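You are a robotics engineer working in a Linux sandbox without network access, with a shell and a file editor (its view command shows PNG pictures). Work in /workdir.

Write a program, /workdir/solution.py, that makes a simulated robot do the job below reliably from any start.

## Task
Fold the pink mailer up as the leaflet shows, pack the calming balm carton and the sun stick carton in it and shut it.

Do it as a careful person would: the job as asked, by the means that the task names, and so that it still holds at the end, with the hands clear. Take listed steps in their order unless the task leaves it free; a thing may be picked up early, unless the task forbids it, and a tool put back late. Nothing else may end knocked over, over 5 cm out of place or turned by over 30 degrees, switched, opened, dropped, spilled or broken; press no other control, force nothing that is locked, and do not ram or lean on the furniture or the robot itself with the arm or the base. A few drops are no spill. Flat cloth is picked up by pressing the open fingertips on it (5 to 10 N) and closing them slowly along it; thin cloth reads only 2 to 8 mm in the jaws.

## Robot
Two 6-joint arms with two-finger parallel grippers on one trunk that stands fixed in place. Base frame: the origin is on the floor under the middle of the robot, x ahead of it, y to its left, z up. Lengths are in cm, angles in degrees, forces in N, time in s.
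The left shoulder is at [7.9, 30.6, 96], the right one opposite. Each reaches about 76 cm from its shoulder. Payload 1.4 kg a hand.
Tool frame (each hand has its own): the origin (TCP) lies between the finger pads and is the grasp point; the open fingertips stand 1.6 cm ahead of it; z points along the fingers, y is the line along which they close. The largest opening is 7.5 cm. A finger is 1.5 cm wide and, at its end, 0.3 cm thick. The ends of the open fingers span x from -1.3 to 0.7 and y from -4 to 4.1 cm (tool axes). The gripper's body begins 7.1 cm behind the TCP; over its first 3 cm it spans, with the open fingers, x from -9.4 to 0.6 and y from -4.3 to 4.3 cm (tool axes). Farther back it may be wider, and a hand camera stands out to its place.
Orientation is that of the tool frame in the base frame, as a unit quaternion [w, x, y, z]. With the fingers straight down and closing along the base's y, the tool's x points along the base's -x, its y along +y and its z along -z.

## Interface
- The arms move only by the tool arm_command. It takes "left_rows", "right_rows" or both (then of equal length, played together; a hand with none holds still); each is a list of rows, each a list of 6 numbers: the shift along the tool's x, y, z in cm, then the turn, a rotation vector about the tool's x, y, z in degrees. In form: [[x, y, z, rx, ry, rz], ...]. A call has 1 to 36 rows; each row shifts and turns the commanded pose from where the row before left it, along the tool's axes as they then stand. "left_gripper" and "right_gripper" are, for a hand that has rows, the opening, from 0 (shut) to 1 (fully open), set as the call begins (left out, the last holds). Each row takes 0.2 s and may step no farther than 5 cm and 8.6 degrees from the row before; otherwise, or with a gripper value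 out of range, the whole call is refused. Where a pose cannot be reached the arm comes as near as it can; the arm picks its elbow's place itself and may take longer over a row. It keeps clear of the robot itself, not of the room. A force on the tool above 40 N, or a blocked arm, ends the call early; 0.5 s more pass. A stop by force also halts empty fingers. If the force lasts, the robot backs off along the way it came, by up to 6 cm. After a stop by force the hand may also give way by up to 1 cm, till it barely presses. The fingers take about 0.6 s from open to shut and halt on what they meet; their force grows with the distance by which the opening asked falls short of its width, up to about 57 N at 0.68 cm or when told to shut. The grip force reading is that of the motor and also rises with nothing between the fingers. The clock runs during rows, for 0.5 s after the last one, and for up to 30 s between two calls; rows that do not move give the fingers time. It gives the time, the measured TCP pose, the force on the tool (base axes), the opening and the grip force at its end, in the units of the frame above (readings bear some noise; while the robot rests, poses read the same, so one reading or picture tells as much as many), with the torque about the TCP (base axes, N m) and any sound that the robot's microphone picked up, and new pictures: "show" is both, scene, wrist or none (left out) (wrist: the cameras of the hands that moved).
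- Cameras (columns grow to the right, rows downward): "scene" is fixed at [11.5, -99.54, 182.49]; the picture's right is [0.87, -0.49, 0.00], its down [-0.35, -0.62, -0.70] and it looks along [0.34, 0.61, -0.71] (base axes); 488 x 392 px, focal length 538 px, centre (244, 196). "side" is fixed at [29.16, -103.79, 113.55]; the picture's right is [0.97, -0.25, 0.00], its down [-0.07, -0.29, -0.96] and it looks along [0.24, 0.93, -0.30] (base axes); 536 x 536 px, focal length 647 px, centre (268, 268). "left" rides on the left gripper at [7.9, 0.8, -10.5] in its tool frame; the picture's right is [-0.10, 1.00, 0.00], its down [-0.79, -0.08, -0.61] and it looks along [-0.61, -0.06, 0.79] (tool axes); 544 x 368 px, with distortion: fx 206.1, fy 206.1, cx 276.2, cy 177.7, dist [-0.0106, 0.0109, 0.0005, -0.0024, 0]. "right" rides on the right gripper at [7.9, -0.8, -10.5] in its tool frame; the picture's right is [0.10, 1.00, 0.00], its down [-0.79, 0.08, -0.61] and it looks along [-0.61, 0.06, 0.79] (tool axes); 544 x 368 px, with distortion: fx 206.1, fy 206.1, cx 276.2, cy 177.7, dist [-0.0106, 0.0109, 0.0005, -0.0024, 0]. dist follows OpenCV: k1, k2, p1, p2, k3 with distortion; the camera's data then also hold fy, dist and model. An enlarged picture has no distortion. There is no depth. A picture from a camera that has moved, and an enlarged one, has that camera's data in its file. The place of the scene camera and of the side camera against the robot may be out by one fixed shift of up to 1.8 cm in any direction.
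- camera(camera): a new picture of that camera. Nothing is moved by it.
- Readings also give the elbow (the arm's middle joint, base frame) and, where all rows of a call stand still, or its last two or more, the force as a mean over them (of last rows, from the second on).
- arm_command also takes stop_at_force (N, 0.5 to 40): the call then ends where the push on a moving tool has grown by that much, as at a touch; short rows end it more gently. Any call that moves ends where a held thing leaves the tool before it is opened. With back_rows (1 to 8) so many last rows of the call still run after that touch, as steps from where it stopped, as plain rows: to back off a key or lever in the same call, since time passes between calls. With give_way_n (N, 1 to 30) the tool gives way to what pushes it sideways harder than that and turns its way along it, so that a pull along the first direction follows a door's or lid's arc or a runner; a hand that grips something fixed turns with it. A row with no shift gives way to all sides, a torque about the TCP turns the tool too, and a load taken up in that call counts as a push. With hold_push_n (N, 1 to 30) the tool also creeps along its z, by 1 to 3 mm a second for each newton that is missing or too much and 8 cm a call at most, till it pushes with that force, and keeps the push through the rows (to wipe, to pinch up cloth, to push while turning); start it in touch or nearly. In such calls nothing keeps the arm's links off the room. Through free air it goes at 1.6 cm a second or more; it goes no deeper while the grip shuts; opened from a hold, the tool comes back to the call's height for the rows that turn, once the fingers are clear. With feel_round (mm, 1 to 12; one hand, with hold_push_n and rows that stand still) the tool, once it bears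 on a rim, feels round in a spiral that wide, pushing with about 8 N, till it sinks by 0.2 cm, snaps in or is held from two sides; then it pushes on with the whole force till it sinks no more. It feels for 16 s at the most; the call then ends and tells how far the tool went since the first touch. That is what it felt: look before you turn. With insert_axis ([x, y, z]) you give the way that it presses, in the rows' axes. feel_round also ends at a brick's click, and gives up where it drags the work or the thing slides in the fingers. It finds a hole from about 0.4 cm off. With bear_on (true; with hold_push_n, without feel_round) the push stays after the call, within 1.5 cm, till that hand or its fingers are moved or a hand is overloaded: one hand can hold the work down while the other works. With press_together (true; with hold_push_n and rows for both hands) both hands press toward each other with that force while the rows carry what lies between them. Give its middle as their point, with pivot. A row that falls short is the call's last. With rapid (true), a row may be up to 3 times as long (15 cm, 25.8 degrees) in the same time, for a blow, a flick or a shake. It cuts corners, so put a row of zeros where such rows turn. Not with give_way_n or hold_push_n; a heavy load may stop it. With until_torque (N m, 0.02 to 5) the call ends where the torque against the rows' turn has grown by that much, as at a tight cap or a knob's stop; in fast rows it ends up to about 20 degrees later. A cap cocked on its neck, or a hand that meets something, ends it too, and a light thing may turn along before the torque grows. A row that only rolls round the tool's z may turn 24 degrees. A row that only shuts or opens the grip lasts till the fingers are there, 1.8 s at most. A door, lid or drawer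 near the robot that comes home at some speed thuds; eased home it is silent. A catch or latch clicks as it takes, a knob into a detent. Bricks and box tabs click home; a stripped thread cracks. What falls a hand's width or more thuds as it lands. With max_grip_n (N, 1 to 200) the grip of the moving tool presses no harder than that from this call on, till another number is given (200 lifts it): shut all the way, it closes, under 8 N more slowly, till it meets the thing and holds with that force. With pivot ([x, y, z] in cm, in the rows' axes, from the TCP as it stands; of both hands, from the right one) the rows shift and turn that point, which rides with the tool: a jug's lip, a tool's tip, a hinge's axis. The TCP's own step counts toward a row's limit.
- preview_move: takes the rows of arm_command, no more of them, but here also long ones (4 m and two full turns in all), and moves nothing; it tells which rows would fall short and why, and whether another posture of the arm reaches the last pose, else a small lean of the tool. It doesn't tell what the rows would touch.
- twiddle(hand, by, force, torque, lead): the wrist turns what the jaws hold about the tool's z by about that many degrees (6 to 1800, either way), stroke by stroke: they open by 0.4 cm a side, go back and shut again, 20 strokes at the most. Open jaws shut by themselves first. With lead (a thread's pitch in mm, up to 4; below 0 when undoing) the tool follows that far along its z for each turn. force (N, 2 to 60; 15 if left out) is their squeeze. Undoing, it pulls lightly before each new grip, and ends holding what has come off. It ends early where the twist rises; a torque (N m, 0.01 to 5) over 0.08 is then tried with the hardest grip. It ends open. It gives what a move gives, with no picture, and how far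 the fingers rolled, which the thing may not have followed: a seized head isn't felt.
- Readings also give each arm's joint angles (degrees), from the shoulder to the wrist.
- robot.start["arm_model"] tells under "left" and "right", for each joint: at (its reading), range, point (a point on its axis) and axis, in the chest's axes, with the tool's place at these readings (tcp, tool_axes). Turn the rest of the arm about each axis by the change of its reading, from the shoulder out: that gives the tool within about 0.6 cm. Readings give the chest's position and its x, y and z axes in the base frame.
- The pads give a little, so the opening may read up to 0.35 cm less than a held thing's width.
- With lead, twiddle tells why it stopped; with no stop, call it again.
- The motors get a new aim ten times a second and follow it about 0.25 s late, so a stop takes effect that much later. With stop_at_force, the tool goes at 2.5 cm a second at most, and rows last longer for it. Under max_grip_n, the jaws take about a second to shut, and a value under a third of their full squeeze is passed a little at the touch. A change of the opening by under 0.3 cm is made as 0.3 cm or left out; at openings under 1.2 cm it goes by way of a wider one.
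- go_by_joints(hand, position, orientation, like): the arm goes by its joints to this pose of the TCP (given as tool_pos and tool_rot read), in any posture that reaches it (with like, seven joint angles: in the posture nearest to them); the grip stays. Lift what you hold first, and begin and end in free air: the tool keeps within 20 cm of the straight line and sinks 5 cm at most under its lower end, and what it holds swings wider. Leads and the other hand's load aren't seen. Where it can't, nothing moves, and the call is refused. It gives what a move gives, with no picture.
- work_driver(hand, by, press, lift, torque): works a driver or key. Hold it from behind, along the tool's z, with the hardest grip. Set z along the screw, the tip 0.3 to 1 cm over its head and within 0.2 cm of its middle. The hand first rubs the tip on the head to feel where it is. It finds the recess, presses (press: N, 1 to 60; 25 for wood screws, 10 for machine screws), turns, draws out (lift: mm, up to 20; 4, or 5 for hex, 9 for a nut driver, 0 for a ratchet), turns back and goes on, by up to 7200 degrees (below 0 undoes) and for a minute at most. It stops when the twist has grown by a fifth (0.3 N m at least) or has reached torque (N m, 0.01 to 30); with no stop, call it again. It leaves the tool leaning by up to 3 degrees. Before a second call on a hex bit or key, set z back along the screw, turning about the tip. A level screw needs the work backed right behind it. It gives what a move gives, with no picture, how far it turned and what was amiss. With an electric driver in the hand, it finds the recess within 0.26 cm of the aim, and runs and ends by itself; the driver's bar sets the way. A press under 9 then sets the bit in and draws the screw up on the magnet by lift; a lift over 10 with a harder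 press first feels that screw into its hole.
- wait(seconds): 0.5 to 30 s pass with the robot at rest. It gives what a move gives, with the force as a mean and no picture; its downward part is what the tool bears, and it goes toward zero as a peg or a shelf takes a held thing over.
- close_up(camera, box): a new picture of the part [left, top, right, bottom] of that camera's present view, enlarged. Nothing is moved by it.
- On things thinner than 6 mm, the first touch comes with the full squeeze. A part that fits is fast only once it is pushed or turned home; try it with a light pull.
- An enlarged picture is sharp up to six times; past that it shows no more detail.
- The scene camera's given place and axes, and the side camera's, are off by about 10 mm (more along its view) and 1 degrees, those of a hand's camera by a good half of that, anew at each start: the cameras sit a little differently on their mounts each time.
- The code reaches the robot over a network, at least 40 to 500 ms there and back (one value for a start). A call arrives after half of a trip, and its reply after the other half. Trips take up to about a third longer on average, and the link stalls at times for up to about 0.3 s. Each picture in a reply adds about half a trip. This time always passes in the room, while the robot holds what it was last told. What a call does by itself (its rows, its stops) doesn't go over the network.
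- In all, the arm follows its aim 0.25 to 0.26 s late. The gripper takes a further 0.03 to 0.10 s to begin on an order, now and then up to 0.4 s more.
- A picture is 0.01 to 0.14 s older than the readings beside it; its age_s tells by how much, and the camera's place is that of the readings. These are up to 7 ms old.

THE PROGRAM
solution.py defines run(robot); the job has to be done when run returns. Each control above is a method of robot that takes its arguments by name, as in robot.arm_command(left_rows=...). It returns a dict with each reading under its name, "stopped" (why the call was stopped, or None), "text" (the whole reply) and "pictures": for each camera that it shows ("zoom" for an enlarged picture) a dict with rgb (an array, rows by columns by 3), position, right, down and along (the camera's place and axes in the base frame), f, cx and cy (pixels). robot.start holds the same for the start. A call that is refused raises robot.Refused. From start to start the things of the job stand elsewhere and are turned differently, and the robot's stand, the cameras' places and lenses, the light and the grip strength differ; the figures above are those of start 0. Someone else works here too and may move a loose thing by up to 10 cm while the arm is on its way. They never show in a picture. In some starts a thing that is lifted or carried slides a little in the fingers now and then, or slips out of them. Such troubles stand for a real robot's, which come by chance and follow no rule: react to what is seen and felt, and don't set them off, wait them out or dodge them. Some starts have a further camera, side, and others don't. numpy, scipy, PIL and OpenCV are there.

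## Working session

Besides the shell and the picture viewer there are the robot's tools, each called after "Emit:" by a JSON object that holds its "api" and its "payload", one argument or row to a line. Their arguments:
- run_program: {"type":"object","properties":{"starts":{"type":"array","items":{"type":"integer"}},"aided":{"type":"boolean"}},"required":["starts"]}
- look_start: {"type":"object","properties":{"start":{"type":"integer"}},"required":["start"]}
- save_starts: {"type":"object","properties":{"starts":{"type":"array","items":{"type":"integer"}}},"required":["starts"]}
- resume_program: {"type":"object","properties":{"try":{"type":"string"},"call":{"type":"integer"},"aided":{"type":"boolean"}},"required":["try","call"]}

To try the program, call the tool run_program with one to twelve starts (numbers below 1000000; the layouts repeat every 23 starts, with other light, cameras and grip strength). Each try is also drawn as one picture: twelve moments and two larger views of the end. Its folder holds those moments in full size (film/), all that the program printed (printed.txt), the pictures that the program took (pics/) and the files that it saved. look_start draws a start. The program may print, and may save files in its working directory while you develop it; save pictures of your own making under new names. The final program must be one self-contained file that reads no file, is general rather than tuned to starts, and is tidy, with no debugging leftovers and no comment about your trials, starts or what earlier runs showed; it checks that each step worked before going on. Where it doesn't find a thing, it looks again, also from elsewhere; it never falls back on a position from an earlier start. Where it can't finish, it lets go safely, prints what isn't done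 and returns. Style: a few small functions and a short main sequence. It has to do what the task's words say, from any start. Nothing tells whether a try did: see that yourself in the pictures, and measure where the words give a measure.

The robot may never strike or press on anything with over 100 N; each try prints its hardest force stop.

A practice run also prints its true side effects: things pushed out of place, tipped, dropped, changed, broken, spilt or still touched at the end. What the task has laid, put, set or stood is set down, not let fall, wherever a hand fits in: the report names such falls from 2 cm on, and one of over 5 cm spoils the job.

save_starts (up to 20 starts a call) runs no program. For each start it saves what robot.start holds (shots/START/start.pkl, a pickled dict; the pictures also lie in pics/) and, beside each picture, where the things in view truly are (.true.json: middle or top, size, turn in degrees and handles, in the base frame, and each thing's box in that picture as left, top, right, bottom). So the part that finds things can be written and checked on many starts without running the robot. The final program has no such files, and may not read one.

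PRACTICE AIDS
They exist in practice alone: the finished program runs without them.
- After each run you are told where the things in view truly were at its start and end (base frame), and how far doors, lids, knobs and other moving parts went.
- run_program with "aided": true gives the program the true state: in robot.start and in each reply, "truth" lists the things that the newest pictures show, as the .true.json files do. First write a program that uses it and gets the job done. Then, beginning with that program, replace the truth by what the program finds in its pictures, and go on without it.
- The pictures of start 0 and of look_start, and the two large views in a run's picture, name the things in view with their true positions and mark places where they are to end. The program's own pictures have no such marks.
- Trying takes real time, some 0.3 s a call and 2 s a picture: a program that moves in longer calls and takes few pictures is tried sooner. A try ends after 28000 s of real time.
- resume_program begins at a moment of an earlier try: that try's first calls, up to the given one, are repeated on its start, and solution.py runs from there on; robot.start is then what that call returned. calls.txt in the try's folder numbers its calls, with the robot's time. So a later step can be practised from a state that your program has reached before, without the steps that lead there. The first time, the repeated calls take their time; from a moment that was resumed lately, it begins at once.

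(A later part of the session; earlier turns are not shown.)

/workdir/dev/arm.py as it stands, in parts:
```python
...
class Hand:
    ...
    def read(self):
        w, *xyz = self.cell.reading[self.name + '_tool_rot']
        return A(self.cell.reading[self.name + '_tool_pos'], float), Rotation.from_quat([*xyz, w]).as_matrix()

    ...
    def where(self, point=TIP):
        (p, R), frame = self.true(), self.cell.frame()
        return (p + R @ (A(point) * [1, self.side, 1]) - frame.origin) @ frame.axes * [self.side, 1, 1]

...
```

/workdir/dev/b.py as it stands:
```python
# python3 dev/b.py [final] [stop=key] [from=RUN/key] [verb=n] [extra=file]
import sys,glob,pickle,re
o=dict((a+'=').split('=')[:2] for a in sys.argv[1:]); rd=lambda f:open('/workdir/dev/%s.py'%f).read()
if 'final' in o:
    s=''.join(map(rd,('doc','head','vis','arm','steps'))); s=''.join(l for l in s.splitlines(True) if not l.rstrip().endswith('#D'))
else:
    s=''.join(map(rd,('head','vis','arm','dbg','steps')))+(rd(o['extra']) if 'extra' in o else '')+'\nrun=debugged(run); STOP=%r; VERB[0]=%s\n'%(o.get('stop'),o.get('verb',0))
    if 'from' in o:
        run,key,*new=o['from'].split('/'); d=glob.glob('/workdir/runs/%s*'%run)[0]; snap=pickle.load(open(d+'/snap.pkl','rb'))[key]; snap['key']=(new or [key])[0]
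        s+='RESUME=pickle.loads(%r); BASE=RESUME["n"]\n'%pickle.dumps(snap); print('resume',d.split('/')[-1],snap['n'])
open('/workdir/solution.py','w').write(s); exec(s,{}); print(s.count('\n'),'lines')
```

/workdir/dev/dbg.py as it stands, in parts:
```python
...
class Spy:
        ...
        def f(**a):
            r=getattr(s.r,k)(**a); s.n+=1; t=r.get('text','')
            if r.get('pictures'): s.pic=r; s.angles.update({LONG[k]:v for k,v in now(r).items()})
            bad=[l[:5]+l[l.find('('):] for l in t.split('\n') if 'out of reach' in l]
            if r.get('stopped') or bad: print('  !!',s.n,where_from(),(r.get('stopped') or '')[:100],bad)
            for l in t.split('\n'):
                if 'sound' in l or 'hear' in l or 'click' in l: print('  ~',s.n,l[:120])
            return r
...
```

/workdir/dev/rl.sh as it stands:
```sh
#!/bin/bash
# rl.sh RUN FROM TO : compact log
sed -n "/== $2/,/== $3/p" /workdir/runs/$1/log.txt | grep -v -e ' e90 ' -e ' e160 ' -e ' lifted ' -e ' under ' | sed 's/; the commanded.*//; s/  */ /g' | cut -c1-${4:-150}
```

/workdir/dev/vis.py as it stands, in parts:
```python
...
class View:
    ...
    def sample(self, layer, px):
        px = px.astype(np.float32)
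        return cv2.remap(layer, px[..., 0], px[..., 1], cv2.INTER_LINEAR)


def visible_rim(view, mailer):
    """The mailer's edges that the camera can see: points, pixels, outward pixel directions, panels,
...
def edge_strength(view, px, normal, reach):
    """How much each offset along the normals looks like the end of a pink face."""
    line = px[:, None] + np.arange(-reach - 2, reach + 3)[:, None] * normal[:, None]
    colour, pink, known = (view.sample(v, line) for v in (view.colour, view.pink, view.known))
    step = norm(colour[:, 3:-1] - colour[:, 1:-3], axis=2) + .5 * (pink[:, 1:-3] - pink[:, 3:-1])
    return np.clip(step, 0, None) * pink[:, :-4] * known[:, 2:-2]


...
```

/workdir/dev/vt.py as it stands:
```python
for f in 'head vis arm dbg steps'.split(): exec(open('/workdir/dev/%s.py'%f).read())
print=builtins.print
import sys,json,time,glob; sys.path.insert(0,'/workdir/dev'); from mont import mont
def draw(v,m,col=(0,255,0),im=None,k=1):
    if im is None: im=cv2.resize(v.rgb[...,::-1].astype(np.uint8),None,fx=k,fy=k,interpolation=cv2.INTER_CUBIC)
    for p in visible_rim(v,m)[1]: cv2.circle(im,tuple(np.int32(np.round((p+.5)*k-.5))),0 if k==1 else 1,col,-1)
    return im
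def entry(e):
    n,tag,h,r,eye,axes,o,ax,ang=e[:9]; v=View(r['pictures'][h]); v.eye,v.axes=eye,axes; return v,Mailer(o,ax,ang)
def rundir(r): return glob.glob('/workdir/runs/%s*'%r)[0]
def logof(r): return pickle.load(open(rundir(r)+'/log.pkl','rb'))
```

```bash
cd /workdir && cat dev/vb.py; cat dev/x8.py dev/x9.py; grep -h "lifted" runs/0[89]*/log.txt runs/1*/log.txt | cut -c1-120 | tail -30
```

```text
# benchmark of locate(): python3 dev/vb.py build | test
import os; os.environ['OMP_NUM_THREADS']=os.environ['OPENBLAS_NUM_THREADS']='1'
exec(open('/workdir/dev/vt.py').read()); cv2.setNumThreads(1)
from multiprocessing import Pool
def turned(view,m,r):
    R=rv(A(r)@view.axes); return Mailer(view.eye+R@(m.origin-view.eye),R@m.axes,m.angles)
def ref(run):
    out=[]
    for e in logof(run)[(hash(run)%2)::2] if '98' not in run and '89' not in run else logof(run):
        if e[1] not in 'find_mailer stroke pin see_flap peel crease_back face_robot hold see_side raise_side choose put_in is_packed see_lid see_wings fold_wing steer_tuck see_top'.split(): continue
        v,m=entry(e); m=m.bent({k:a for k,a in e[9].items() if abs(a-m.angles[k])>9 and 'ear' not in k and e[1] in('see_wings','see_lid','steer_tuck','see_top','see_flap') and k in ('lid','tuck')})
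        best=max((fit(v,turned(v,m,(a,b,0)),doubt=(1.5,4.)) for a in(-5,0,5) for b in(-5,0,5)),key=lambda f:agreement(v,f[0]))
        out.append((run,e[0],e[1],e[2],{'pictures':{e[2]:e[3]['pictures'][e[2]]}},e[4],e[5],best[0].origin,best[0].axes,best[0].angles,best[1],m.origin,m.axes))
    return out
def load(): return pickle.load(open('/workdir/dev/vb.pkl','rb'))
def err(v,a,b): return norm(v.project(a.faces())-v.project(b.faces()),axis=1).clip(0,60).mean()
if __name__=='__main__' and sys.argv[1]=='build':
    runs=[os.path.basename(d) for d in sorted(glob.glob('/workdir/runs/114_*'))]
    D=sum(Pool().map(ref,runs,1),[]); pickle.dump(D,open('/workdir/dev/vb.pkl','wb')); print(len(D))
    for d in D:
        v,m=entry(d[1:]); e=err(v,m,Mailer(d[11],d[12],d[9]))
        if e>4 or d[10]<.55: print(d[0][9:],d[1],d[2],d[3][0],'q%.2f off%.0f'%(d[10],e),end=' | ')
MAXFAIL=1
def crease_back(cell):
    helper, hand = front_and_lid_hands(cell)
    pin(helper, 1.8, 1.5, 22, 22)
    slide_under(hand, 28.55, -1)
    for x, z in ((24, 1.4), (19, 2.2), (19, 6), (18, 9.5), (15, 13), (11.5, 15), (15, 9), (14.5, 1), (10.5,1)):
        hand.move(hand.pose(x, -2.5, z, 55, 8), step=1.5); peek(hand,'x%s'%x,scene=True)
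    overbend(hand, (25, 45, 68, 84, 100, 112, 123, 133, 143, 150, 156, 160), 5.45, 31, 12)
    raise Halt
MAXFAIL=1
def raise_side(hand):
    holder=hand.other
    print('lift',hand.lift,'skew',vr(hand.skew),'mount',hand.mount, 'M',hand.cell.mailer.origin)
    def rep(tag): print(tag,hand.where(),'read',hand.read()[0],'aim',hand.aim[0],'rot',vr(hand.aim[1].T@hand.read()[1]),'F',hand.force(),A(hand.cell.reading['left_moment'])*100,hand.cell.reading['left_joint angles'])
    hand.move(hand.pose(25, -3.8, 8, 55, 18), grip=0); rep('8'); peek(hand,'8')
    for z in (4,2):
        hand.move(hand.pose(24, -3.8, z, 55, 18), grip=0); rep(z)
    peek(hand,'2',scene=True)
    holder.move(on_front_wall(holder, hand.cell.mailer, 3, 55, 2.8), step=1, turn=3)
    rep('lifted')
    for x,z in ((23.7,1.5),(23.5,1),(22,1),(20.7,1),(19.5,1)):
        hand.move(hand.pose(x, -3.8, z, 55, 18)); rep((x,z)); peek(hand,'in',scene=x==23.5)
    raise Halt
346 lifted l [24.8 -2.8  1.5]  F [0 0 0] # M41.0,-0.8 y-91 t7 
207 lifted r [24.4 -2.9  1.6]  F [1 0 1] # M41.1,0.0 y-93 t9 F=85 B=84 lBE=-37 lO=2 lW=2 lI=2
303 lifted l [24.6 -2.9  1.3]  F [0 0 1] # M41.0,-0.9 y-92 t7 F=90
236 lifted r [24.  -4.5 -1.6]  F [0 1 0] # M41.7,-0.2 y-86 t7 F=85 lBE=-36 lO=2
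323 lifted l [24.7 -3.3  2.6]  F [0 0 0] # M39.6,-0.4 y-91 t7 
206 lifted r [24.1 -3.3  2.4]  F [-1  0  0]
275 lifted l [24.4 -3.9  2.2]  F [0 0 0]
225 lifted r [24.3 -3.6  2.1]  F [0 0 0]
301 lifted l [24.2 -3.7  2.1]  F [1 0 0]
213 lifted r [23.9 -3.5  2.5]  F [0 0 0]
288 lifted l [24.3 -4.   2. ]  F [0 0 0]
210 lifted r [24.3 -3.7  2.1]  F [ 0 -1  0]
299 lifted l [24.  -3.6  1.9]  F [0 0 0]
236 lifted r [24.3 -3.7  2. ]  F [ 0 -1  0]
308 lifted l [24.1 -4.   1.9]  F [1 0 1]
202 lifted r [24.  -4.2  2.1]  F [0 0 0]
280 lifted l [24.4 -3.9  2.1]  F [ 1 -1  0]
197 lifted r [24.  -3.4  2. ]  F [0 0 1]
277 lifted l [24.1 -3.4  2.2]  F [0 0 1]
205 lifted r [24.2 -3.8  2.3]  F [0 1 0]
286 lifted l [24.1 -3.7  2.1]  F [0 0 0]
196 lifted r [24.3 -3.7  2.4]  F [-1 -1  0]
273 lifted l [24.3 -3.8  2.2]  F [2 0 1]
216 lifted r [24.3 -3.7  2.1]  F [ 1 -1  0]
316 lifted l [24.4 -3.6  2.1]  F [-1  0  1]
218 lifted r [24.1 -3.8  2. ]  F [ 0 -1  0]
310 lifted l [24.1 -3.7  2.2]  F [0 1 0]
200 lifted r [24.2 -3.9  2. ]  F [ 0 -1  0]
276 lifted l [24.2 -4.   2. ]  F [-1 -1  0]
lifted [24.3 -4.   2.3] read [38.9 24.5 76.1] aim [39.  24.2 75.8] rot [-1.   0.6 -0. ] F [-1.1 -0.8  1.2] [ 1.  4. -1.]
```

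```bash
cd /workdir && python3 dev/b.py extra=xq && cp dev/steps.py dev/steps_116.py && cp dev/arm.py dev/arm_116.py && cp dev/vis.py dev/vis_116.py
```

```text
1500 lines
```

Emit:
{"api": "run_program", "payload": {
  "starts": [89,93,98,101],
  "aided": true
}}

```text
start 89: the program ran to its end; ended at 1065 s after 549 calls; force stops 0; side effects: none; picture: runs/116_start89/film.png
truly, at the start (base frame, cm): pink mailer middle [55.3, 11.8, 74.1], turned 146.0 degrees; calming balm carton middle [54.3, 35.5, 74.9], turned -167.0 degrees; pink mailer inside top [55.1, 11.4, 74.3], turned 146.0 degrees; sun stick carton middle [67.6, -30.8, 74.9], turned -123.0 degrees; pink mailer tuck flap middle [41.1, -9.7, 74.1], turned to -0.0 degrees (shut 90.0, open 0.0); pink mailer right inner wall middle [39.5, 22.2, 74.1], turned to 0.0 degrees (shut 90.0, open 0.0); pink mailer right wall top middle [42.4, 20.3, 74.1], turned to 0.0 degrees (shut 90.0, open 0.0)
truly, at the end (base frame, cm): pink mailer middle [40.8, -1.1, 74.1], turned -90.0 degrees; calming balm carton middle [41.7, 1.7, 75.2], turned -90.0 degrees; pink mailer inside top [41.2, -1.1, 74.3], turned -90.0 degrees; sun stick carton middle [41.3, -4.3, 75.2], turned -88.0 degrees; pink mailer right wall top middle [40.7, -9.7, 80.4], turned to 93.2 degrees (shut 90.0, open 0.0); pink mailer right front ear middle [37.5, -9.6, 77.2], turned to 89.5 degrees (shut 90.0, open 0.0); pink mailer left wall top middle [40.8, 7.4, 80.4], turned to 93.0 degrees (shut 90.0, open 0.0); pink mailer right outer wall middle [40.7, -10.0, 77.3], turned to 89.6 degrees (shut 90.0, open 0.0); pink mailer left front ear middle [37.6, 7.4, 77.2], turned to 89.5 degrees (shut 90.0, open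 0.0); pink mailer right inner wall middle [40.7, -9.3, 77.3], turned to 86.2 degrees (shut 90.0, open 0.0); pink mailer right lid wing middle [40.8, -8.6, 77.9], turned to 95.3 degrees (shut 90.0, open 0.0); pink mailer left outer wall middle [40.8, 7.7, 77.3], turned to 89.6 degrees (shut 90.0, open 0.0); pink mailer right back ear middle [43.8, -9.7, 77.1], turned to 89.5 degrees (shut 90.0, open 0.0); pink mailer left inner wall middle [40.8, 7.0, 77.3], turned to 86.3 degrees (shut 90.0, open 0.0); pink mailer left lid wing middle [40.9, 6.3, 77.9], turned to 95.3 degrees (shut 90.0, open 0.0); pink mailer left back ear middle [43.9, 7.3, 77.1], turned to 89.5 degrees (shut 90.0, open 0.0)
truly, parts that move: pink mailer tuck flap turns from 90 (shut) to 0 (open) degrees: -0 at the start, -0 to 123.1 on the way, 88.2 at the end; pink mailer right inner wall turns from 90 (shut) to 0 (open) degrees: 0 at the start, 0 to 117.5 on the way, 86.2 at the end; pink mailer right wall top turns from 90 (shut) to 0 (open) degrees: 0 at the start, 0 to 97.7 on the way, 93.2 at the end; pink mailer right back ear turns from 90 (shut) to 0 (open) degrees: 0 at the start, -78.9 to 172 on the way, 89.5 at the end; pink mailer right outer wall turns from 90 (shut) to 0 (open) degrees: -0 at the start, -0.8 to 90.5 on the way, 89.6 at the end; pink mailer right lid wing turns from 90 (shut) to 0 (open) degrees: 0 at the start, -0.6 to 172 on the way, 95.3 at the end; pink mailer lid turns from 90 (shut) to 0 (open) degrees: -0 at the start, -62.5 to 91.4 on the way, 91.4 at the end; pink mailer back wall turns from 90 (shut) to 0 (open) degrees: -0 at the start, -0 to 161.3 on the way, 91 at the end
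lay_sideways@58:the mailer is not to be seen
pack@372:the sun stick carton is not in the hand
549  t=1064 lG=95 rG=95 lFE=90 rFE=90 lBE=90 rBE=90 lO=90 lW=93 lI=86 rO=90 rW=93 rI=86 
The mailer is packed and shut.

start 93: the program ran to its end; ended at 958 s after 497 calls; force stops 0; side effects: none; picture: runs/116_start93/film.png
truly, at the start (base frame, cm): pink mailer middle [50.6, -15.2, 74.1], turned -16.0 degrees; calming balm carton middle [47.9, 23.8, 74.9], turned -126.0 degrees; pink mailer inside top [50.7, -14.8, 74.3], turned -16.0 degrees; sun stick carton middle [54.6, -43.5, 74.9], turned -178.0 degrees
truly, at the end (base frame, cm): pink mailer middle [39.2, -0.7, 74.1], turned -92.0 degrees; calming balm carton middle [40.3, 2.1, 75.2], turned -92.0 degrees; pink mailer inside top [39.6, -0.7, 74.3], turned -92.0 degrees; sun stick carton middle [39.9, -4.3, 75.2], turned 88.0 degrees; pink mailer right wall top middle [39.0, -9.2, 80.4], turned to 91.7 degrees (shut 90.0, open 0.0); pink mailer left wall top middle [39.5, 7.9, 80.4], turned to 93.0 degrees (shut 90.0, open 0.0); pink mailer right front ear middle [35.8, -9.1, 77.2], turned to 89.5 degrees (shut 90.0, open 0.0); pink mailer right outer wall middle [39.0, -9.5, 77.3], turned to 89.6 degrees (shut 90.0, open 0.0); pink mailer left front ear middle [36.3, 7.9, 77.2], turned to 89.5 degrees (shut 90.0, open 0.0); pink mailer right inner wall middle [39.0, -8.8, 77.3], turned to 87.6 degrees (shut 90.0, open 0.0); pink mailer right lid wing middle [39.1, -8.1, 77.9], turned to 95.2 degrees (shut 90.0, open 0.0); pink mailer left outer wall middle [39.5, 8.2, 77.3], turned to 89.6 degrees (shut 90.0, open 0.0); pink mailer left inner wall middle [39.4, 7.5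, 77.3], turned to 86.4 degrees (shut 90.0, open 0.0); pink mailer right back ear middle [42.1, -9.3, 77.1], turned to 89.5 degrees (shut 90.0, open 0.0); pink mailer left lid wing middle [39.5, 6.8, 77.9], turned to 95.0 degrees (shut 90.0, open 0.0); pink mailer left back ear middle [42.5, 7.8, 77.1], turned to 89.5 degrees (shut 90.0, open 0.0)
truly, parts that move: pink mailer left wall top turns from 90 (shut) to 0 (open) degrees: 0 at the start, -0.1 to 99.3 on the way, 93 at the end; pink mailer left inner wall turns from 90 (shut) to 0 (open) degrees: 0 at the start, -0.1 to 112.1 on the way, 86.4 at the end; pink mailer left outer wall turns from 90 (shut) to 0 (open) degrees: -0 at the start, -0 to 90.5 on the way, 89.6 at the end; pink mailer left front ear turns from 90 (shut) to 0 (open) degrees: -0 at the start, -0 to 167.8 on the way, 89.5 at the end; pink mailer left back ear turns from 90 (shut) to 0 (open) degrees: 0 at the start, -77.4 to 165.2 on the way, 89.5 at the end; pink mailer left lid wing turns from 90 (shut) to 0 (open) degrees: 0 at the start, 0 to 172 on the way, 95 at the end; pink mailer front wall turns from 90 (shut) to 0 (open) degrees: 0 at the start, 0 to 129.2 on the way, 89.3 at the end; pink mailer back wall turns from 90 (shut) to 0 (open) degrees: -0 at the start, -0 to 160.8 on the way, 91 at the end
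497  t=957 lG=95 rG=95 lFE=90 rFE=90 lBE=90 rBE=90 lO=90 lW=93 lI=86 rO=90 rW=92 rI=88 
The mailer is packed and shut.

start 98: the program ran to its end; ended at 1044 s after 608 calls; force stops 0; side effects: none; picture: runs/116_start98/film.png
truly, at the start (base frame, cm): pink mailer middle [32.9, -3.2, 74.1], turned -94.0 degrees; calming balm carton middle [49.3, 18.1, 74.9], turned 89.0 degrees; pink mailer inside top [33.3, -3.2, 74.3], turned -94.0 degrees; sun stick carton middle [48.3, -26.5, 74.9], turned -84.0 degrees; pink mailer right inner wall middle [31.4, -22.0, 74.1], turned to 0.0 degrees (shut 90.0, open 0.0); pink mailer right wall top middle [31.7, -18.6, 74.1], turned to 0.0 degrees (shut 90.0, open 0.0); pink mailer right outer wall middle [32.0, -15.1, 74.1], turned to -0.0 degrees (shut 90.0, open 0.0); pink mailer right back ear middle [40.7, -14.8, 74.1], turned to 0.0 degrees (shut 90.0, open 0.0); pink mailer right front ear middle [23.4, -13.5, 74.1], turned to -0.0 degrees (shut 90.0, open 0.0); pink mailer right lid wing middle [49.5, -14.5, 74.1], turned to 0.0 degrees (shut 90.0, open 0.0); pink mailer back wall middle [41.6, -3.8, 74.1], turned to -0.0 degrees (shut 90.0, open 0.0); pink mailer front wall middle [24.1, -2.5, 74.1], turned to -0.0 degrees (shut 90.0, open 0.0); pink mailer lid middle [50.2, -4.5, 74.1], turned to -0.0 degrees (shut 90.0, open 0.0); pink mailer tuck flap middle [58.5, -5.1, 74.1], turned to -0.0 degrees (shut 90.0, open 0.0); pink mailer left back ear middle [42.3, 7.1, 74.1], turned to 0.0 degrees (shut 90.0, open 0.0); pink mailer left outer wall middle [33.8, 8.8, 74.1], turned to -0.0 degrees (shut 90.0, open 0.0)
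truly, at the end (base frame, cm): pink mailer middle [40.6, -1.0, 74.1], turned -90.0 degrees; calming balm carton middle [41.1, 2.7, 75.2], turned 90.0 degrees; pink mailer inside top [41.0, -1.0, 74.3], turned -90.0 degrees; sun stick carton middle [40.9, -3.2, 75.2], turned -87.0 degrees; pink mailer right wall top middle [40.6, -9.5, 80.4], turned to 92.8 degrees (shut 90.0, open 0.0); pink mailer left wall top middle [40.7, 7.5, 80.4], turned to 93.0 degrees (shut 90.0, open 0.0); pink mailer right front ear middle [37.4, -9.5, 77.2], turned to 89.5 degrees (shut 90.0, open 0.0); pink mailer left front ear middle [37.5, 7.6, 77.2], turned to 89.5 degrees (shut 90.0, open 0.0); pink mailer right outer wall middle [40.6, -9.8, 77.3], turned to 89.6 degrees (shut 90.0, open 0.0); pink mailer left outer wall middle [40.7, 7.9, 77.3], turned to 89.6 degrees (shut 90.0, open 0.0); pink mailer right inner wall middle [40.6, -9.1, 77.3], turned to 86.6 degrees (shut 90.0, open 0.0); pink mailer right lid wing middle [40.7, -8.5, 77.9], turned to 95.1 degrees (shut 90.0, open 0.0); pink mailer left inner wall middle [40.7, 7.2, 77.3], turned to 86.3 degrees (shut 90.0, open 0.0); pink mailer left lid wing middle [40.8, 6.5, 77.9], turned to 95.5 degrees (shut 90.0, open 0.0); pink mailer right back ear middle [43.7, -9.5, 77.1], turned to 89.5 degrees (shut 90.0, open 0.0); pink mailer left back ear middle [43.8, 7.5, 77.1], turned to 89.5 degrees (shut 90.0, open 0.0)
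truly, parts that move: pink mailer right inner wall turns from 90 (shut) to 0 (open) degrees: 0 at the start, 0 to 113.5 on the way, 86.6 at the end; pink mailer right wall top turns from 90 (shut) to 0 (open) degrees: 0 at the start, 0 to 95 on the way, 92.8 at the end; pink mailer right outer wall turns from 90 (shut) to 0 (open) degrees: -0 at the start, -0 to 90.4 on the way, 89.6 at the end; pink mailer right back ear turns from 90 (shut) to 0 (open) degrees: 0 at the start, -77.2 to 172 on the way, 89.5 at the end; pink mailer right front ear turns from 90 (shut) to 0 (open) degrees: -0 at the start, -0 to 165.9 on the way, 89.5 at the end; pink mailer right lid wing turns from 90 (shut) to 0 (open) degrees: 0 at the start, -1.5 to 172 on the way, 95.1 at the end; pink mailer back wall turns from 90 (shut) to 0 (open) degrees: -0 at the start, -0 to 160.7 on the way, 91 at the end; pink mailer front wall turns from 90 (shut) to 0 (open) degrees: -0 at the start, -0 to 126.7 on the way, 89.4 at the end
crease_back@177:the back wall does not stay up
608  t=1043 lG=96 rG=95 lFE=90 rFE=90 lBE=90 rBE=90 lO=90 lW=93 lI=86 rO=90 rW=93 rI=87 
The mailer is packed and shut.

start 101: the program ran to its end; ended at 888 s after 499 calls; force stops 1, the hardest at 41 N; side effects: none; picture: runs/116_start101/film.png
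truly, at the start (base frame, cm): pink mailer middle [45.9, 5.0, 74.1], turned -170.0 degrees; calming balm carton middle [26.7, 29.9, 74.9], turned -114.0 degrees; pink mailer inside top [46.0, 4.6, 74.3], turned -170.0 degrees; sun stick carton middle [32.4, -22.4, 74.9], turned -153.0 degrees; pink mailer right front ear middle [33.6, 11.7, 74.1], turned to -0.0 degrees (shut 90.0, open 0.0); pink mailer right back ear middle [36.6, -5.4, 74.1], turned to 0.0 degrees (shut 90.0, open 0.0); pink mailer right lid wing middle [39.0, -13.9, 74.1], turned to 0.0 degrees (shut 90.0, open 0.0); pink mailer front wall middle [44.4, 13.7, 74.1], turned to 0.0 degrees (shut 90.0, open 0.0); pink mailer right outer wall middle [34.1, 3.0, 74.1], turned to -0.0 degrees (shut 90.0, open 0.0); pink mailer right wall top middle [30.7, 2.4, 74.1], turned to 0.0 degrees (shut 90.0, open 0.0); pink mailer right inner wall middle [27.3, 1.8, 74.1], turned to 0.0 degrees (shut 90.0, open 0.0); pink mailer lid middle [48.9, -12.2, 74.1], turned to -0.0 degrees (shut 90.0, open 0.0); pink mailer back wall middle [47.4, -3.7, 74.1], turned to -0.0 degrees (shut 90.0, open 0.0); pink mailer left front ear middle [55.3, 15.5, 74.1], turned to -0.0 degrees (shut 90.0, open 0.0); pink mailer tuck flap middle [50.3, -20.3, 74.1], turned to -0.0 degrees (shut 90.0, open 0.0); pink mailer left outer wall middle [57.7, 7.1, 74.1], turned to -0.0 degrees (shut 90.0, open 0.0)
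truly, at the end (base frame, cm): pink mailer middle [39.9, -0.8, 74.1], turned -93.0 degrees; calming balm carton middle [40.9, 2.0, 75.2], turned -92.0 degrees; pink mailer inside top [40.3, -0.8, 74.3], turned -93.0 degrees; sun stick carton middle [40.3, -4.4, 75.2], turned -91.0 degrees; pink mailer right wall top middle [39.5, -9.3, 80.4], turned to 90.7 degrees (shut 90.0, open 0.0); pink mailer left wall top middle [40.3, 7.7, 80.4], turned to 91.7 degrees (shut 90.0, open 0.0); pink mailer right front ear middle [36.3, -9.2, 77.2], turned to 89.5 degrees (shut 90.0, open 0.0); pink mailer left front ear middle [37.1, 7.8, 77.2], turned to 89.5 degrees (shut 90.0, open 0.0); pink mailer right outer wall middle [39.5, -9.7, 77.3], turned to 89.6 degrees (shut 90.0, open 0.0); pink mailer right inner wall middle [39.5, -9.0, 77.3], turned to 88.6 degrees (shut 90.0, open 0.0); pink mailer left outer wall middle [40.3, 8.0, 77.3], turned to 89.6 degrees (shut 90.0, open 0.0); pink mailer right lid wing middle [39.6, -8.4, 77.9], turned to 93.5 degrees (shut 90.0, open 0.0); pink mailer left inner wall middle [40.2, 7.3, 77.3], turned to 87.7 degrees (shut 90.0, open 0.0); pink mailer left lid wing middle [40.3, 6.7, 77.9], turned to 94.7 degrees (shut 90.0, open 0.0); pink mailer right back ear middle [42.6, -9.5, 77.1], turned to 89.5 degrees (shut 90.0, open 0.0); pink mailer left back ear middle [43.3, 7.5, 77.1], turned to 89.5 degrees (shut 90.0, open 0.0)
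truly, parts that move: pink mailer right front ear turns from 90 (shut) to 0 (open) degrees: -0 at the start, -0 to 168.8 on the way, 89.5 at the end; pink mailer right back ear turns from 90 (shut) to 0 (open) degrees: 0 at the start, -78.9 to 172 on the way, 89.5 at the end; pink mailer right lid wing turns from 90 (shut) to 0 (open) degrees: 0 at the start, 0 to 172 on the way, 93.5 at the end; pink mailer front wall turns from 90 (shut) to 0 (open) degrees: 0 at the start, 0 to 129.2 on the way, 89.3 at the end; pink mailer right outer wall turns from 90 (shut) to 0 (open) degrees: -0 at the start, -0.1 to 90.6 on the way, 89.6 at the end; pink mailer right wall top turns from 90 (shut) to 0 (open) degrees: 0 at the start, 0 to 92.2 on the way, 90.7 at the end; pink mailer right inner wall turns from 90 (shut) to 0 (open) degrees: 0 at the start, 0 to 118.9 on the way, 88.6 at the end; pink mailer lid turns from 90 (shut) to 0 (open) degrees: -0 at the start, -60.2 to 91.3 on the way, 91.3 at the end
499  t=887 lG=95 rG=94 lFE=90 rFE=90 lBE=90 rBE=90 lO=90 lW=92 lI=88 rO=90 rW=91 rI=89 
The mailer is packed and shut.
```

```bash
cd /workdir; sed -n '1,/== crease_front/p' runs/116_start89/log.txt | cut -c1-170; echo ......; grep -n -B6 -A6 '!!' runs/116_start101/log.txt | cut -c1-170 | head -80; echo .....; dev/rl.sh 116_start89 pack.2 crease_tuck
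```

```text
== calibrate.1 0 t0
   mount [ 0.2 -0.5  0.5]
   mount [-0.2 -1.   1.3]
== find_mailer.1 9 t10
13 find_mailer l q0.46 d1.8,2  # M55.3,11.8 y146 t0 
== park.1 13 t12
== park.2 27 t42
33 sun miss 0.23 err [ 1.  -0.5] 2 (0, 40)
== lay_sideways.1 41 t69
46 stroke r q0.78 d0.6,0  # M45.1,6.3 y144 t0 
48 stroke l q0.57 d0.5,1  
51 stroke r q0.81 d2.0,0  # M41.9,4.9 y166 t0 
53 stroke l q0.48 d0.2,0  
56 stroke r q0.77 d0.7,0  # M40.7,4.7 y174 t0 
58 stroke l q0.37 d0.2,1  
lay_sideways: the mailer is not to be seen
  FAILED [('lay_sideways', 861), ('stroke', 845), ('look', 589)]
61  t=103  
71 find_mailer l q0.49 d0.6,2  
73 stroke l q0.56 d0.9,1  
76 stroke r q0.85 d0.5,0  # M38.7,4.2 y179 t0 
== crease_front.1 76 t128
......
1-== calibrate.1 0 t0
2-   mount [-0.1 -0.1  0.3]
3-   mount [ 0.3 -0.7 -0.4]
4-== find_mailer.1 9 t6
5-13 find_mailer r q0.70 d1.1,2  # M45.9,5.0 y-170 t0 
6-== park.1 13 t8
7:  !! 27 go_home  ['left (row 1: joint 4 at its end (1 is at the shoulder); short by 1.5 cm and 0.0 degrees)']
8-== park.2 28 t33
9-== lay_sideways.1 42 t56
10-47 stroke r q0.77 d0.2,0  # M39.9,5.0 y-179 t0 
11-== crease_front.1 47 t65
12-66 see_flap l q0.78 d0.3,1  # F=11
13-   gauge F 12(11)
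--
54-201 pinched r [ 8.6 -3.9  8.9] w0.86 g27 p48 r0 F [ 2 -1  0]
55-203 eased r [ 8.5 -3.7  8.4] w1.08 g13 p49 r-0 F [ 3 -4  5]
56-205 eased r [ 8.5 -3.6  8.4] w1.17 g19 p49 r-0 F [ 4 -3  4]
57-207 eased r [ 8.4 -3.7  8.3] w1.19 g24 p49 r0 F [ 4 -3  5]
58-209 eased r [ 8.4 -3.7  8.3] w1.19 g21 p49 r-0 F [ 3 -2  5]
59-212 pinched r [ 8.8 -3.8  8.8] w0.84 g29 p48 r-0 F [ 2  0 -1]
60:  !! 214 ease_pinch stopped in row 5 (right hand): the held thing left the tool; the commanded pose is now the measured  []
61-215 eased r [ 8.6 -3.7  8.2] w0.99 g6 p49 r-0 F [2 0 2]
62-  ~ 226 heard: click, click
63:  !! 230 press stopped in row 3 (right hand): the held thing left the tool; the commanded pose is now the measured  []
64:  !! 231 press stopped in row 20 (right hand): the force on the tool passed its limit at 41 N (the readings are fro []
65-   choose [360.9 327.2]
66-238 choose r q0.80 d0.9,1 lBE~-12 # M40.7,1.1 y-86 t0 F=90 B=91 rO=90 rW=91 rI=88
67-   astray right [ 0.1 -0.2 -0.5] [ 1.3  1.9 -0.4]
68-== close_side.2 240 t410
69-== hold.2 240 t410
70-   gauge F 88(90) L -31(-33)
--
86-272 raise_side l q0.79 d1.4,3  # M40.7,-1.1 y-91 t0 lBE=88 lO=78 lW=6 lI=3
87-   gauge lO 81(78) lW 6(6)
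88-== roll_side.2 272 t470
89-== latch_side.2 286 t484
90-290 pinched l [ 8.8 -4.4  8.3] w2.44 g10 p47 r1 F [ 1  1 -1]
91-293 pinched l [ 9.3 -4.3  8.4] w0.88 g26 p47 r2 F [ 4  2 -3]
92:  !! 295 ease_pinch stopped in row 2 (left hand): the held thing left the tool; the commanded pose is now the measured o []
93-  ~ 296 heard: click, click
94-296 eased l [ 9.1 -4.2  7.7] w0.99 g5 p48 r2 F [3 0 3]
95-298 pressed 12 l [ 9.1 -4.2  7.3] w0.99 g5 p48 r3 F [ 7 -8 26]
96-299 opened l [ 7.9 -4.   7.3] w4.20 g0 p49 r4 F [ 1 -4 17]
97:  !! 300 press  ['left (row 2: the arm would meet the other arm; short by 0.6 cm and 1.0 degrees)']
98:  !! 301 press  ['left (row 1: the arm would meet the other arm; short by 0.6 cm and 1.0 degrees)']
99:  !! 302 press  ['left (row 1: the arm would meet the other arm; short by 0.7 cm and 1.0 degrees)']
100:  !! 303 press  ['left (row 1: the arm would meet the other arm; short by 0.6 cm and 1.0 degrees)']
101:  !! 304 press  ['left (row 1: the arm would meet the other arm; short by 0.7 cm and 1.0 degrees)']
102-   choose [344.8 299.9]
103-311 choose l q0.89 d1.6,1  # M41.2,-1.1 y-91 t0 B=89 lO=90 lW=92 lI=88
104-   astray left [-0.5 -0.2  0.9] [ 2.2 -4.7 -0.6]
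105-== pack.1 313 t528
106-   in hand [0.  0.1 0. ] 0.1942450429106774 4.07
107-328 set l [ 2.9 -0.3  1.3]  F [0 0 0]
.....
== pack.2 358 t669
 packed at [190.2 191.6] 1252
 !! 371 put_in stopped in row 4 (right hand): the held thing left the tool
pack: the sun stick carton is not in the hand
 FAILED [('pack', 1278), ('put_in', 1247), ('check_held', 811)]
375 t=697 F=91 B=90 L=-34 rFE=90 rBE=90 lO=90 lW=93 lI=86 rO=90 rW=93 rI=86 
385 find_mailer l q0.51 d0.9,0 
 packed at [191.2 191.7] 1273
392 sun miss 0.34 err [-0.2 -0.6] -0 (0, 25)
 in hand [0. 0.1 0. ] 0.11449558370627536 3.54
400 set r [ 3. -0.5 1.3] F [1 0 0]
 packed at [ 3.1 -0.6] 2209
== crease_tuck.1 405 t751
```

```bash
cd /workdir && dev/rl.sh 116_start98 crease_back face_robot; echo; for s in 89 93 98 101; do echo "--- $s"; grep -E ' q0\.[0-5]' runs/116_start$s/log.txt | cut -c1-100; done
```

```text
== crease_back.1 147 t214
174 over r [ 1. -2.6 3. ] 8 F [19 -5 26]
177 crease_back l q0.85 d0.4,1 lBE~-28 # M40.2,4.1 y-176 t0 B=87 L=-26 T=23 rBE=-26
 gauge B 85(87) L -25(-26) T 24(23) lBE -28(0) rBE -27(-26)
crease_back: the back wall does not stay up
 FAILED [('crease_back', 973)]
180 t=268 F=68 B=87 L=-26 T=23 rBE=-26 
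192 pin l q0.90 d0.4,0 # lBE=-26
218 over r [ 0.8 -2.6 2.1] 9 F [19 -3 27]
221 crease_back l q0.91 d0.3,0 lBE~-42 # B=92 L=-34 rBE=-44
 gauge B 91(92) L -33(-34) T 26(23) lBE -42(-26) rBE -46(-44)
== face_robot.1 221 t335

--- 89
13 find_mailer l q0.46 d1.8,2  # M55.3,11.8 y146 t0 
48 stroke l q0.57 d0.5,1  
53 stroke l q0.48 d0.2,0  
58 stroke l q0.37 d0.2,1  
71 find_mailer l q0.49 d0.6,2  
73 stroke l q0.56 d0.9,1  
94 see_flap l q0.56 d0.6,1  # F=6
106 see_flap l q0.59 d0.6,1  # F=24
124 see_flap l q0.44 d0.4,1  # M38.8,4.3 y178 t0 F=79
128 pin l q0.54 d0.8,0  
158 pin l q0.54 d0.8,1  
198 hold l q0.53 d0.7,0 lBE~-60 # B=90
385 find_mailer l q0.51 d0.9,0  
--- 93
--- 98
--- 101
```

```bash
cd /workdir && cat dev/lv.py; cat dev/vt.py; python3 dev/lv.py 116_start89:13,58,124,385
```

```text
# python3 dev/lv.py [+] RUN:n ... -> m0.png
exec(open('/workdir/dev/vt.py').read())
ims=[]
for a in sys.argv[1:]:
    if ':' not in a: continue
    r,n=a.split(':')
    for e in logof(r):
        if str(e[0]) in n.split(','):
            v,m=entry(e); im=draw(v,m) if '+' in sys.argv else v.rgb[...,::-1].astype(np.uint8).copy(); cv2.putText(im,'%d %s'%e[:2],(4,16),0,.6,(0,255,255),2); ims.append(im)
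mont(ims,'/workdir/m0.png',min(3,len(ims)),.8 if len(ims)>2 else 1)
for f in 'head vis arm dbg steps'.split(): exec(open('/workdir/dev/%s.py'%f).read())
print=builtins.print
import sys,json,time,glob; sys.path.insert(0,'/workdir/dev'); from mont import mont
def draw(v,m,col=(0,255,0),im=None,k=1):
    if im is None: im=cv2.resize(v.rgb[...,::-1].astype(np.uint8),None,fx=k,fy=k,interpolation=cv2.INTER_CUBIC)
    for p in visible_rim(v,m)[1]: cv2.circle(im,tuple(np.int32(np.round((p+.5)*k-.5))),0 if k==1 else 1,col,-1)
    return im
def entry(e):
    n,tag,h,r,eye,axes,o,ax,ang=e[:9]; v=View(r['pictures'][h]); v.eye,v.axes=eye,axes; return v,Mailer(o,ax,ang)
def rundir(r): return glob.glob('/workdir/runs/%s*'%r)[0]
def logof(r): return pickle.load(open(rundir(r)+'/log.pkl','rb'))
```

View /workdir/m0.png

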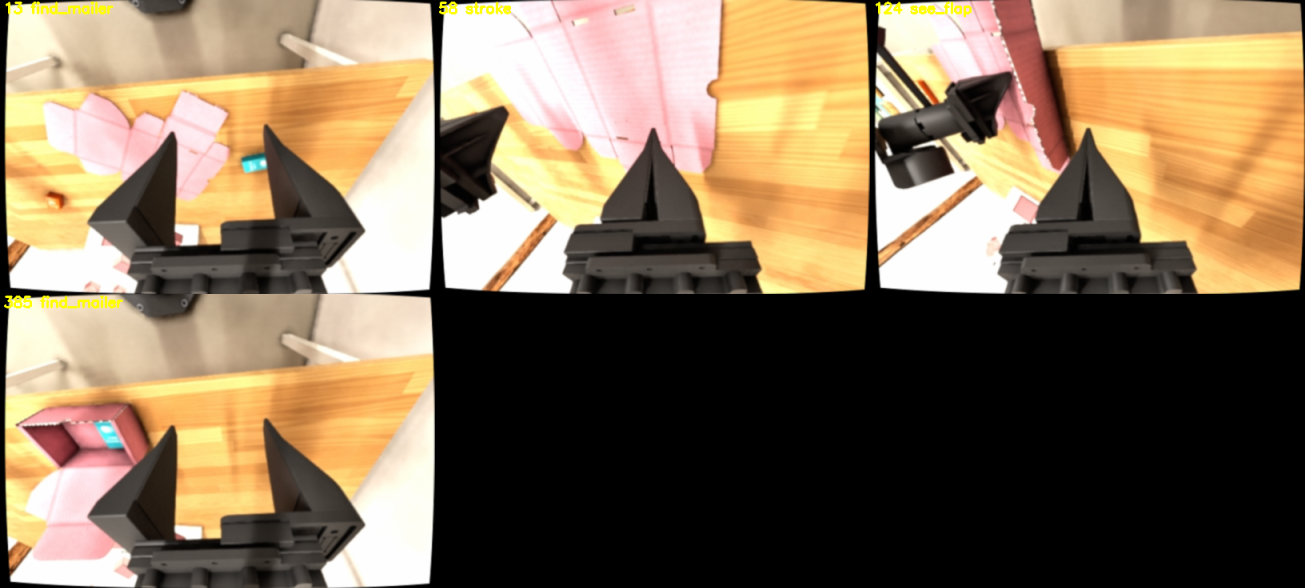

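```bash
cd /workdir && cat > dev/t10.py <<'EOF'
exec(open('/workdir/dev/vt.py').read())
for run in ('116_start89','116_start98'):
  for e in logof(run):
    if e[1]=='carton': continue
    v,m=entry(e)
    pts,px,normal,of,clear=visible_rim(v,m)
    if len(px)<20: continue
    s=edge_strength(v,px,normal,3); off=np.arange(-3,4); best=1+(s*np.exp(-.5*(off/2)**2))[:,1:-1].argmax(1); top=s[np.arange(len(px)),best]
    ok=(top>.15)&(np.abs(off[best])<1.3)
    inside=v.sample(v.rgb,(px-3*normal)[None])[0]
    q=np.average(ok,weights=clear+.1)
    if q<.62:
        print(run[-2:],e[0],e[1],e[2][0],'q%.2f'%q,*['%d:%.2f(%.2f)'%(t,np.average(ok,weights=(clear+.1)*np.where(inside[:,0]>t,.25,1)),np.mean(inside[:,0]>t)) for t in (250,)],*['g%d:%.2f(%.2f)'%(t,np.average(ok,weights=(clear+.1)*np.where(inside[:,1]>t,.25,1)),np.mean(inside[:,1]>t)) for t in (200,215,230)])
EOF
python3 dev/t10.py
```

```text
89 13 find_mailer l q0.53 250:0.58(0.94) g200:0.64(0.83) g215:0.67(0.54) g230:0.63(0.28)
89 53 stroke l q0.54 250:0.63(0.89) g200:0.71(0.70) g215:0.73(0.54) g230:0.65(0.29)
89 58 stroke l q0.42 250:0.54(0.89) g200:0.62(0.76) g215:0.62(0.60) g230:0.57(0.46)
89 71 find_mailer l q0.56 250:0.63(0.90) g200:0.62(0.76) g215:0.64(0.53) g230:0.63(0.23)
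89 124 see_flap l q0.52 250:0.65(0.55) g200:0.65(0.42) g215:0.63(0.30) g230:0.60(0.20)
89 128 pin l q0.58 250:0.81(0.58) g200:0.84(0.45) g215:0.83(0.42) g230:0.79(0.36)
89 198 hold l q0.59 250:0.75(0.53) g200:0.75(0.39) g215:0.74(0.29) g230:0.69(0.19)
89 385 find_mailer l q0.61 250:0.73(0.32) g200:0.72(0.18) g215:0.74(0.13) g230:0.70(0.09)
```

```bash
cd /workdir && sed -n '222,236p' runs/116_start101/calls.txt | cut -c1-420; sed -n '40,68p' runs/116_start101/log.txt | cut -c1-170
```

```text
222 376.2 s arm_command
223 377.6 s arm_command
224 379.3 s arm_command
225 381.5 s arm_command
226 383.4 s arm_command
227 385.2 s arm_command
228 386.9 s arm_command
229 388.5 s arm_command
230 390.0 s arm_command
231 394.9 s arm_command
232 396.1 s arm_command
233 398.3 s arm_command
234 399.7 s arm_command
235 401.5 s arm_command
236 405.1 s arm_command
169 see_side r q0.88 d0.2,0 lBE~-60 # B=82 rBE=88
   gauge B 81(82) L -32(-32) rBE 89(88) rFE -2(0)
171 e90 r [ 9.  -2.2  3.3]  F [2 0 1]
172 e160 r [ 5.2 -4.6  2.7]  F [0 0 1]
175 see_side r q0.89 d0.1,0 lBE~-60 # rFE=88
   gauge B 81(82) L -32(-32) rBE 88(88) rFE 90(88)
== raise_side.1 175 t287
177 lifted r [24.1 -3.6  2.8]  F [0 0 1]
179 under r [19.5 -3.6  1.8]  F [3 1 0]
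184 raise_side r q0.76 d1.3,1 lBE~-60 # M40.4,0.8 y-88 t0 F=92 B=85 lBE=-40 rO=82 rW=4 rI=3
   gauge rO 84(82) rW 2(4)
== roll_side.1 184 t301
== latch_side.1 194 t312
198 pinched r [ 8.4 -4.1  8.5] w1.87 g11 p48 r-0 F [ 1 -2 -1]
201 pinched r [ 8.6 -3.9  8.9] w0.86 g27 p48 r0 F [ 2 -1  0]
203 eased r [ 8.5 -3.7  8.4] w1.08 g13 p49 r-0 F [ 3 -4  5]
205 eased r [ 8.5 -3.6  8.4] w1.17 g19 p49 r-0 F [ 4 -3  4]
207 eased r [ 8.4 -3.7  8.3] w1.19 g24 p49 r0 F [ 4 -3  5]
209 eased r [ 8.4 -3.7  8.3] w1.19 g21 p49 r-0 F [ 3 -2  5]
212 pinched r [ 8.8 -3.8  8.8] w0.84 g29 p48 r-0 F [ 2  0 -1]
  !! 214 ease_pinch stopped in row 5 (right hand): the held thing left the tool; the commanded pose is now the measured  []
215 eased r [ 8.6 -3.7  8.2] w0.99 g6 p49 r-0 F [2 0 2]
  ~ 226 heard: click, click
  !! 230 press stopped in row 3 (right hand): the held thing left the tool; the commanded pose is now the measured  []
  !! 231 press stopped in row 20 (right hand): the force on the tool passed its limit at 41 N (the readings are fro []
   choose [360.9 327.2]
238 choose r q0.80 d0.9,1 lBE~-12 # M40.7,1.1 y-86 t0 F=90 B=91 rO=90 rW=91 rI=88
   astray right [ 0.1 -0.2 -0.5] [ 1.3  1.9 -0.4]
== close_side.2 240 t410
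```

```bash
cd /workdir && grep -h -o 'pressed [0-9]*' runs/11[0-6]*/log.txt | sort -k2 -n | uniq -c | tr '\n' ';'; echo; grep -h '   press ' runs/11[0-6]*/log.txt | sort | uniq -c | tr '\n' ';'; echo; grep -h -B3 -A3 'pressed 2[0-9]\|pressed 3[0-9]' runs/11[0-6]*/log.txt | cut -c1-140 | head -40
```

```text
      1 pressed 10;      6 pressed 12;      7 pressed 14;      8 pressed 15;     10 pressed 16;     13 pressed 17;     11 pressed 18;      1 pressed 20;      1 pressed 21;      2 pressed 22;      3 pressed 23;      2 pressed 24;
      1    press 12 26;      1    press 12 29;      1    press 13 23;      1    press 14 29;      1    press 18 22;      1    press 19 22;      1    press 19 31;      1    press 19 32;
  !! 398 ease_pinch stopped in row 2 (right hand): the held thing left the tool; the commanded pose is now the measured  []
400 eased r [ 8.1 -3.6  8. ] w1.02 g6 p48 r1 F [-1  1  0] # rW=91 rI=89
  !! 405 right_back_wall stopped in row 3 (right hand): the held thing left the tool; the commanded pose is now the measured  []
415 pressed 22 r [ 8.5 -4.1  5.5] w1.08 g8 p46 r-1 F [ 3 -8 28] # M41.2,-0.5 y-91 t0 lBE=-11 rW=94 rI=87
417 rocked r [ 8.3 -4.1  5.5] w1.29 g21 p46 r-4 F [ 5 -9 29] 
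419 rocked r [ 8.1 -4.   5.4] w1.38 g33 p46 r-5 F [ 6 -9 31] 
421 opened r [ 7.  -3.9  5.7] w4.14 g0 p47 r-5 F [-7 -1 19] # rI=85
--
429 pinched r [ 8.2 -4.2  8.8] w0.96 g14 p48 r1 F [-1  1 -2] 
432 eased r [ 8.3 -4.   8.6] w1.02 g5 p48 r1 F [0 1 1] # rW=93 rI=88
  !! 438 right_back_wall stopped in row 1 (right hand): the held thing left the tool; the commanded pose is now the measured  []
447 pressed 23 r [ 8.5 -4.2  5.5] w1.11 g8 p46 r-2 F [ 4 -6 31] # M41.3,-0.7 y-90 t0 
449 rocked r [ 8.4 -4.1  5.4] w1.29 g26 p46 r-4 F [  6 -10  31] 
451 rocked r [ 8.3 -4.1  5.4] w1.44 g34 p46 r-6 F [  6 -12  34] 
453 opened r [ 7.  -3.8  5.8] w4.20 g0 p48 r-6 F [-6 -3 20] # rW=95 rI=85
459 seated r [ 7.3 -4.2  4.8] w4.26 g1 p47 r-11 F [-4 -9 35] 
464 pinched r [ 8.2 -4.3  8.9] w0.99 g15 p48 r0 F [ 1  1 -2] # rI=87
467 eased r [ 8.3 -3.7  8. ] w1.05 g4 p48 r-0 F [ 1 -1  0] # M41.3,-0.9 y-91 t0 rW=93
482 pressed 23 r [ 8.5 -4.2  5.4] w1.17 g11 p47 r-2 F [ 6 -9 33] # M41.3,-0.9 y-90 t0 
484 rocked r [ 8.5 -4.1  5.4] w1.32 g26 p46 r-5 F [  6 -10  29] 
486 rocked r [ 8.4 -4.1  5.3] w1.50 g35 p46 r-7 F [  8 -12  34] 
488 opened r [ 7.4 -4.   5.5] w4.17 g0 p47 r-7 F [-6 -2 21] # rW=95 rI=85
491 seated r [ 7.5 -4.2  4.9] w4.20 g1 p48 r-10 F [-5 -6 34] 
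496 pinched r [ 8.2 -4.4  8.7] w0.99 g14 p48 r-0 F [ 2  1 -1] 
499 eased r [ 8.3 -3.7  8. ] w1.05 g4 p49 r-0 F [1 1 2] # rW=93 rI=88
515 pressed 23 r [ 8.7 -4.2  5.5] w1.17 g15 p46 r-2 F [ 5 -9 32] 
517 rocked r [ 8.5 -4.2  5.4] w1.35 g32 p46 r-5 F [  7 -10  32] 
519 rocked r [ 8.  -4.3  5.4] w1.41 g36 p46 r-6 F [  8 -11  34] 
521 opened r [ 7.4 -4.1  5.6] w4.20 g0 p48 r-7 F [-5 -1 20] # rW=95 rI=85
--
575 eased r [ 8.2 -4.1  8.9] w1.08 g6 p48 r0 F [1 0 1] # M41.5,-0.3 y-91 t0 
578 eased r [ 8.2 -4.2  8.8] w1.08 g6 p49 r0 F [ 1 -1  1] # rW=89 rI=92
581 eased r [ 7.9 -4.1  8.4] w1.11 g7 p48 r0 F [-1  0  0] 
596 pressed 22 r [ 8.4 -4.2  5.3] w1.17 g10 p47 r-1 F [ 4 -5 26] # M41.4,-0.7 y-89 t0 
598 rocked r [ 8.4 -4.1  5.1] w1.35 g28 p47 r-4 F [ 5 -9 27] 
600 rocked r [ 8.2 -4.1  5. ] w1.44 g33 p47 r-5 F [ 6 -8 28] # rW=91 rI=90
602 opened r [ 7.3 -3.8  5.3] w4.11 g0 p48 r-7 F [-5  0 16] 
--
659 eased r [ 8.1 -4.1  7.6] w1.08 g7 p48 r0 F [0 0 1] # rW=91 rI=90
662 eased r [ 8.1 -4.   7.7] w1.08 g7 p48 r-0 F [0 0 0] 
```

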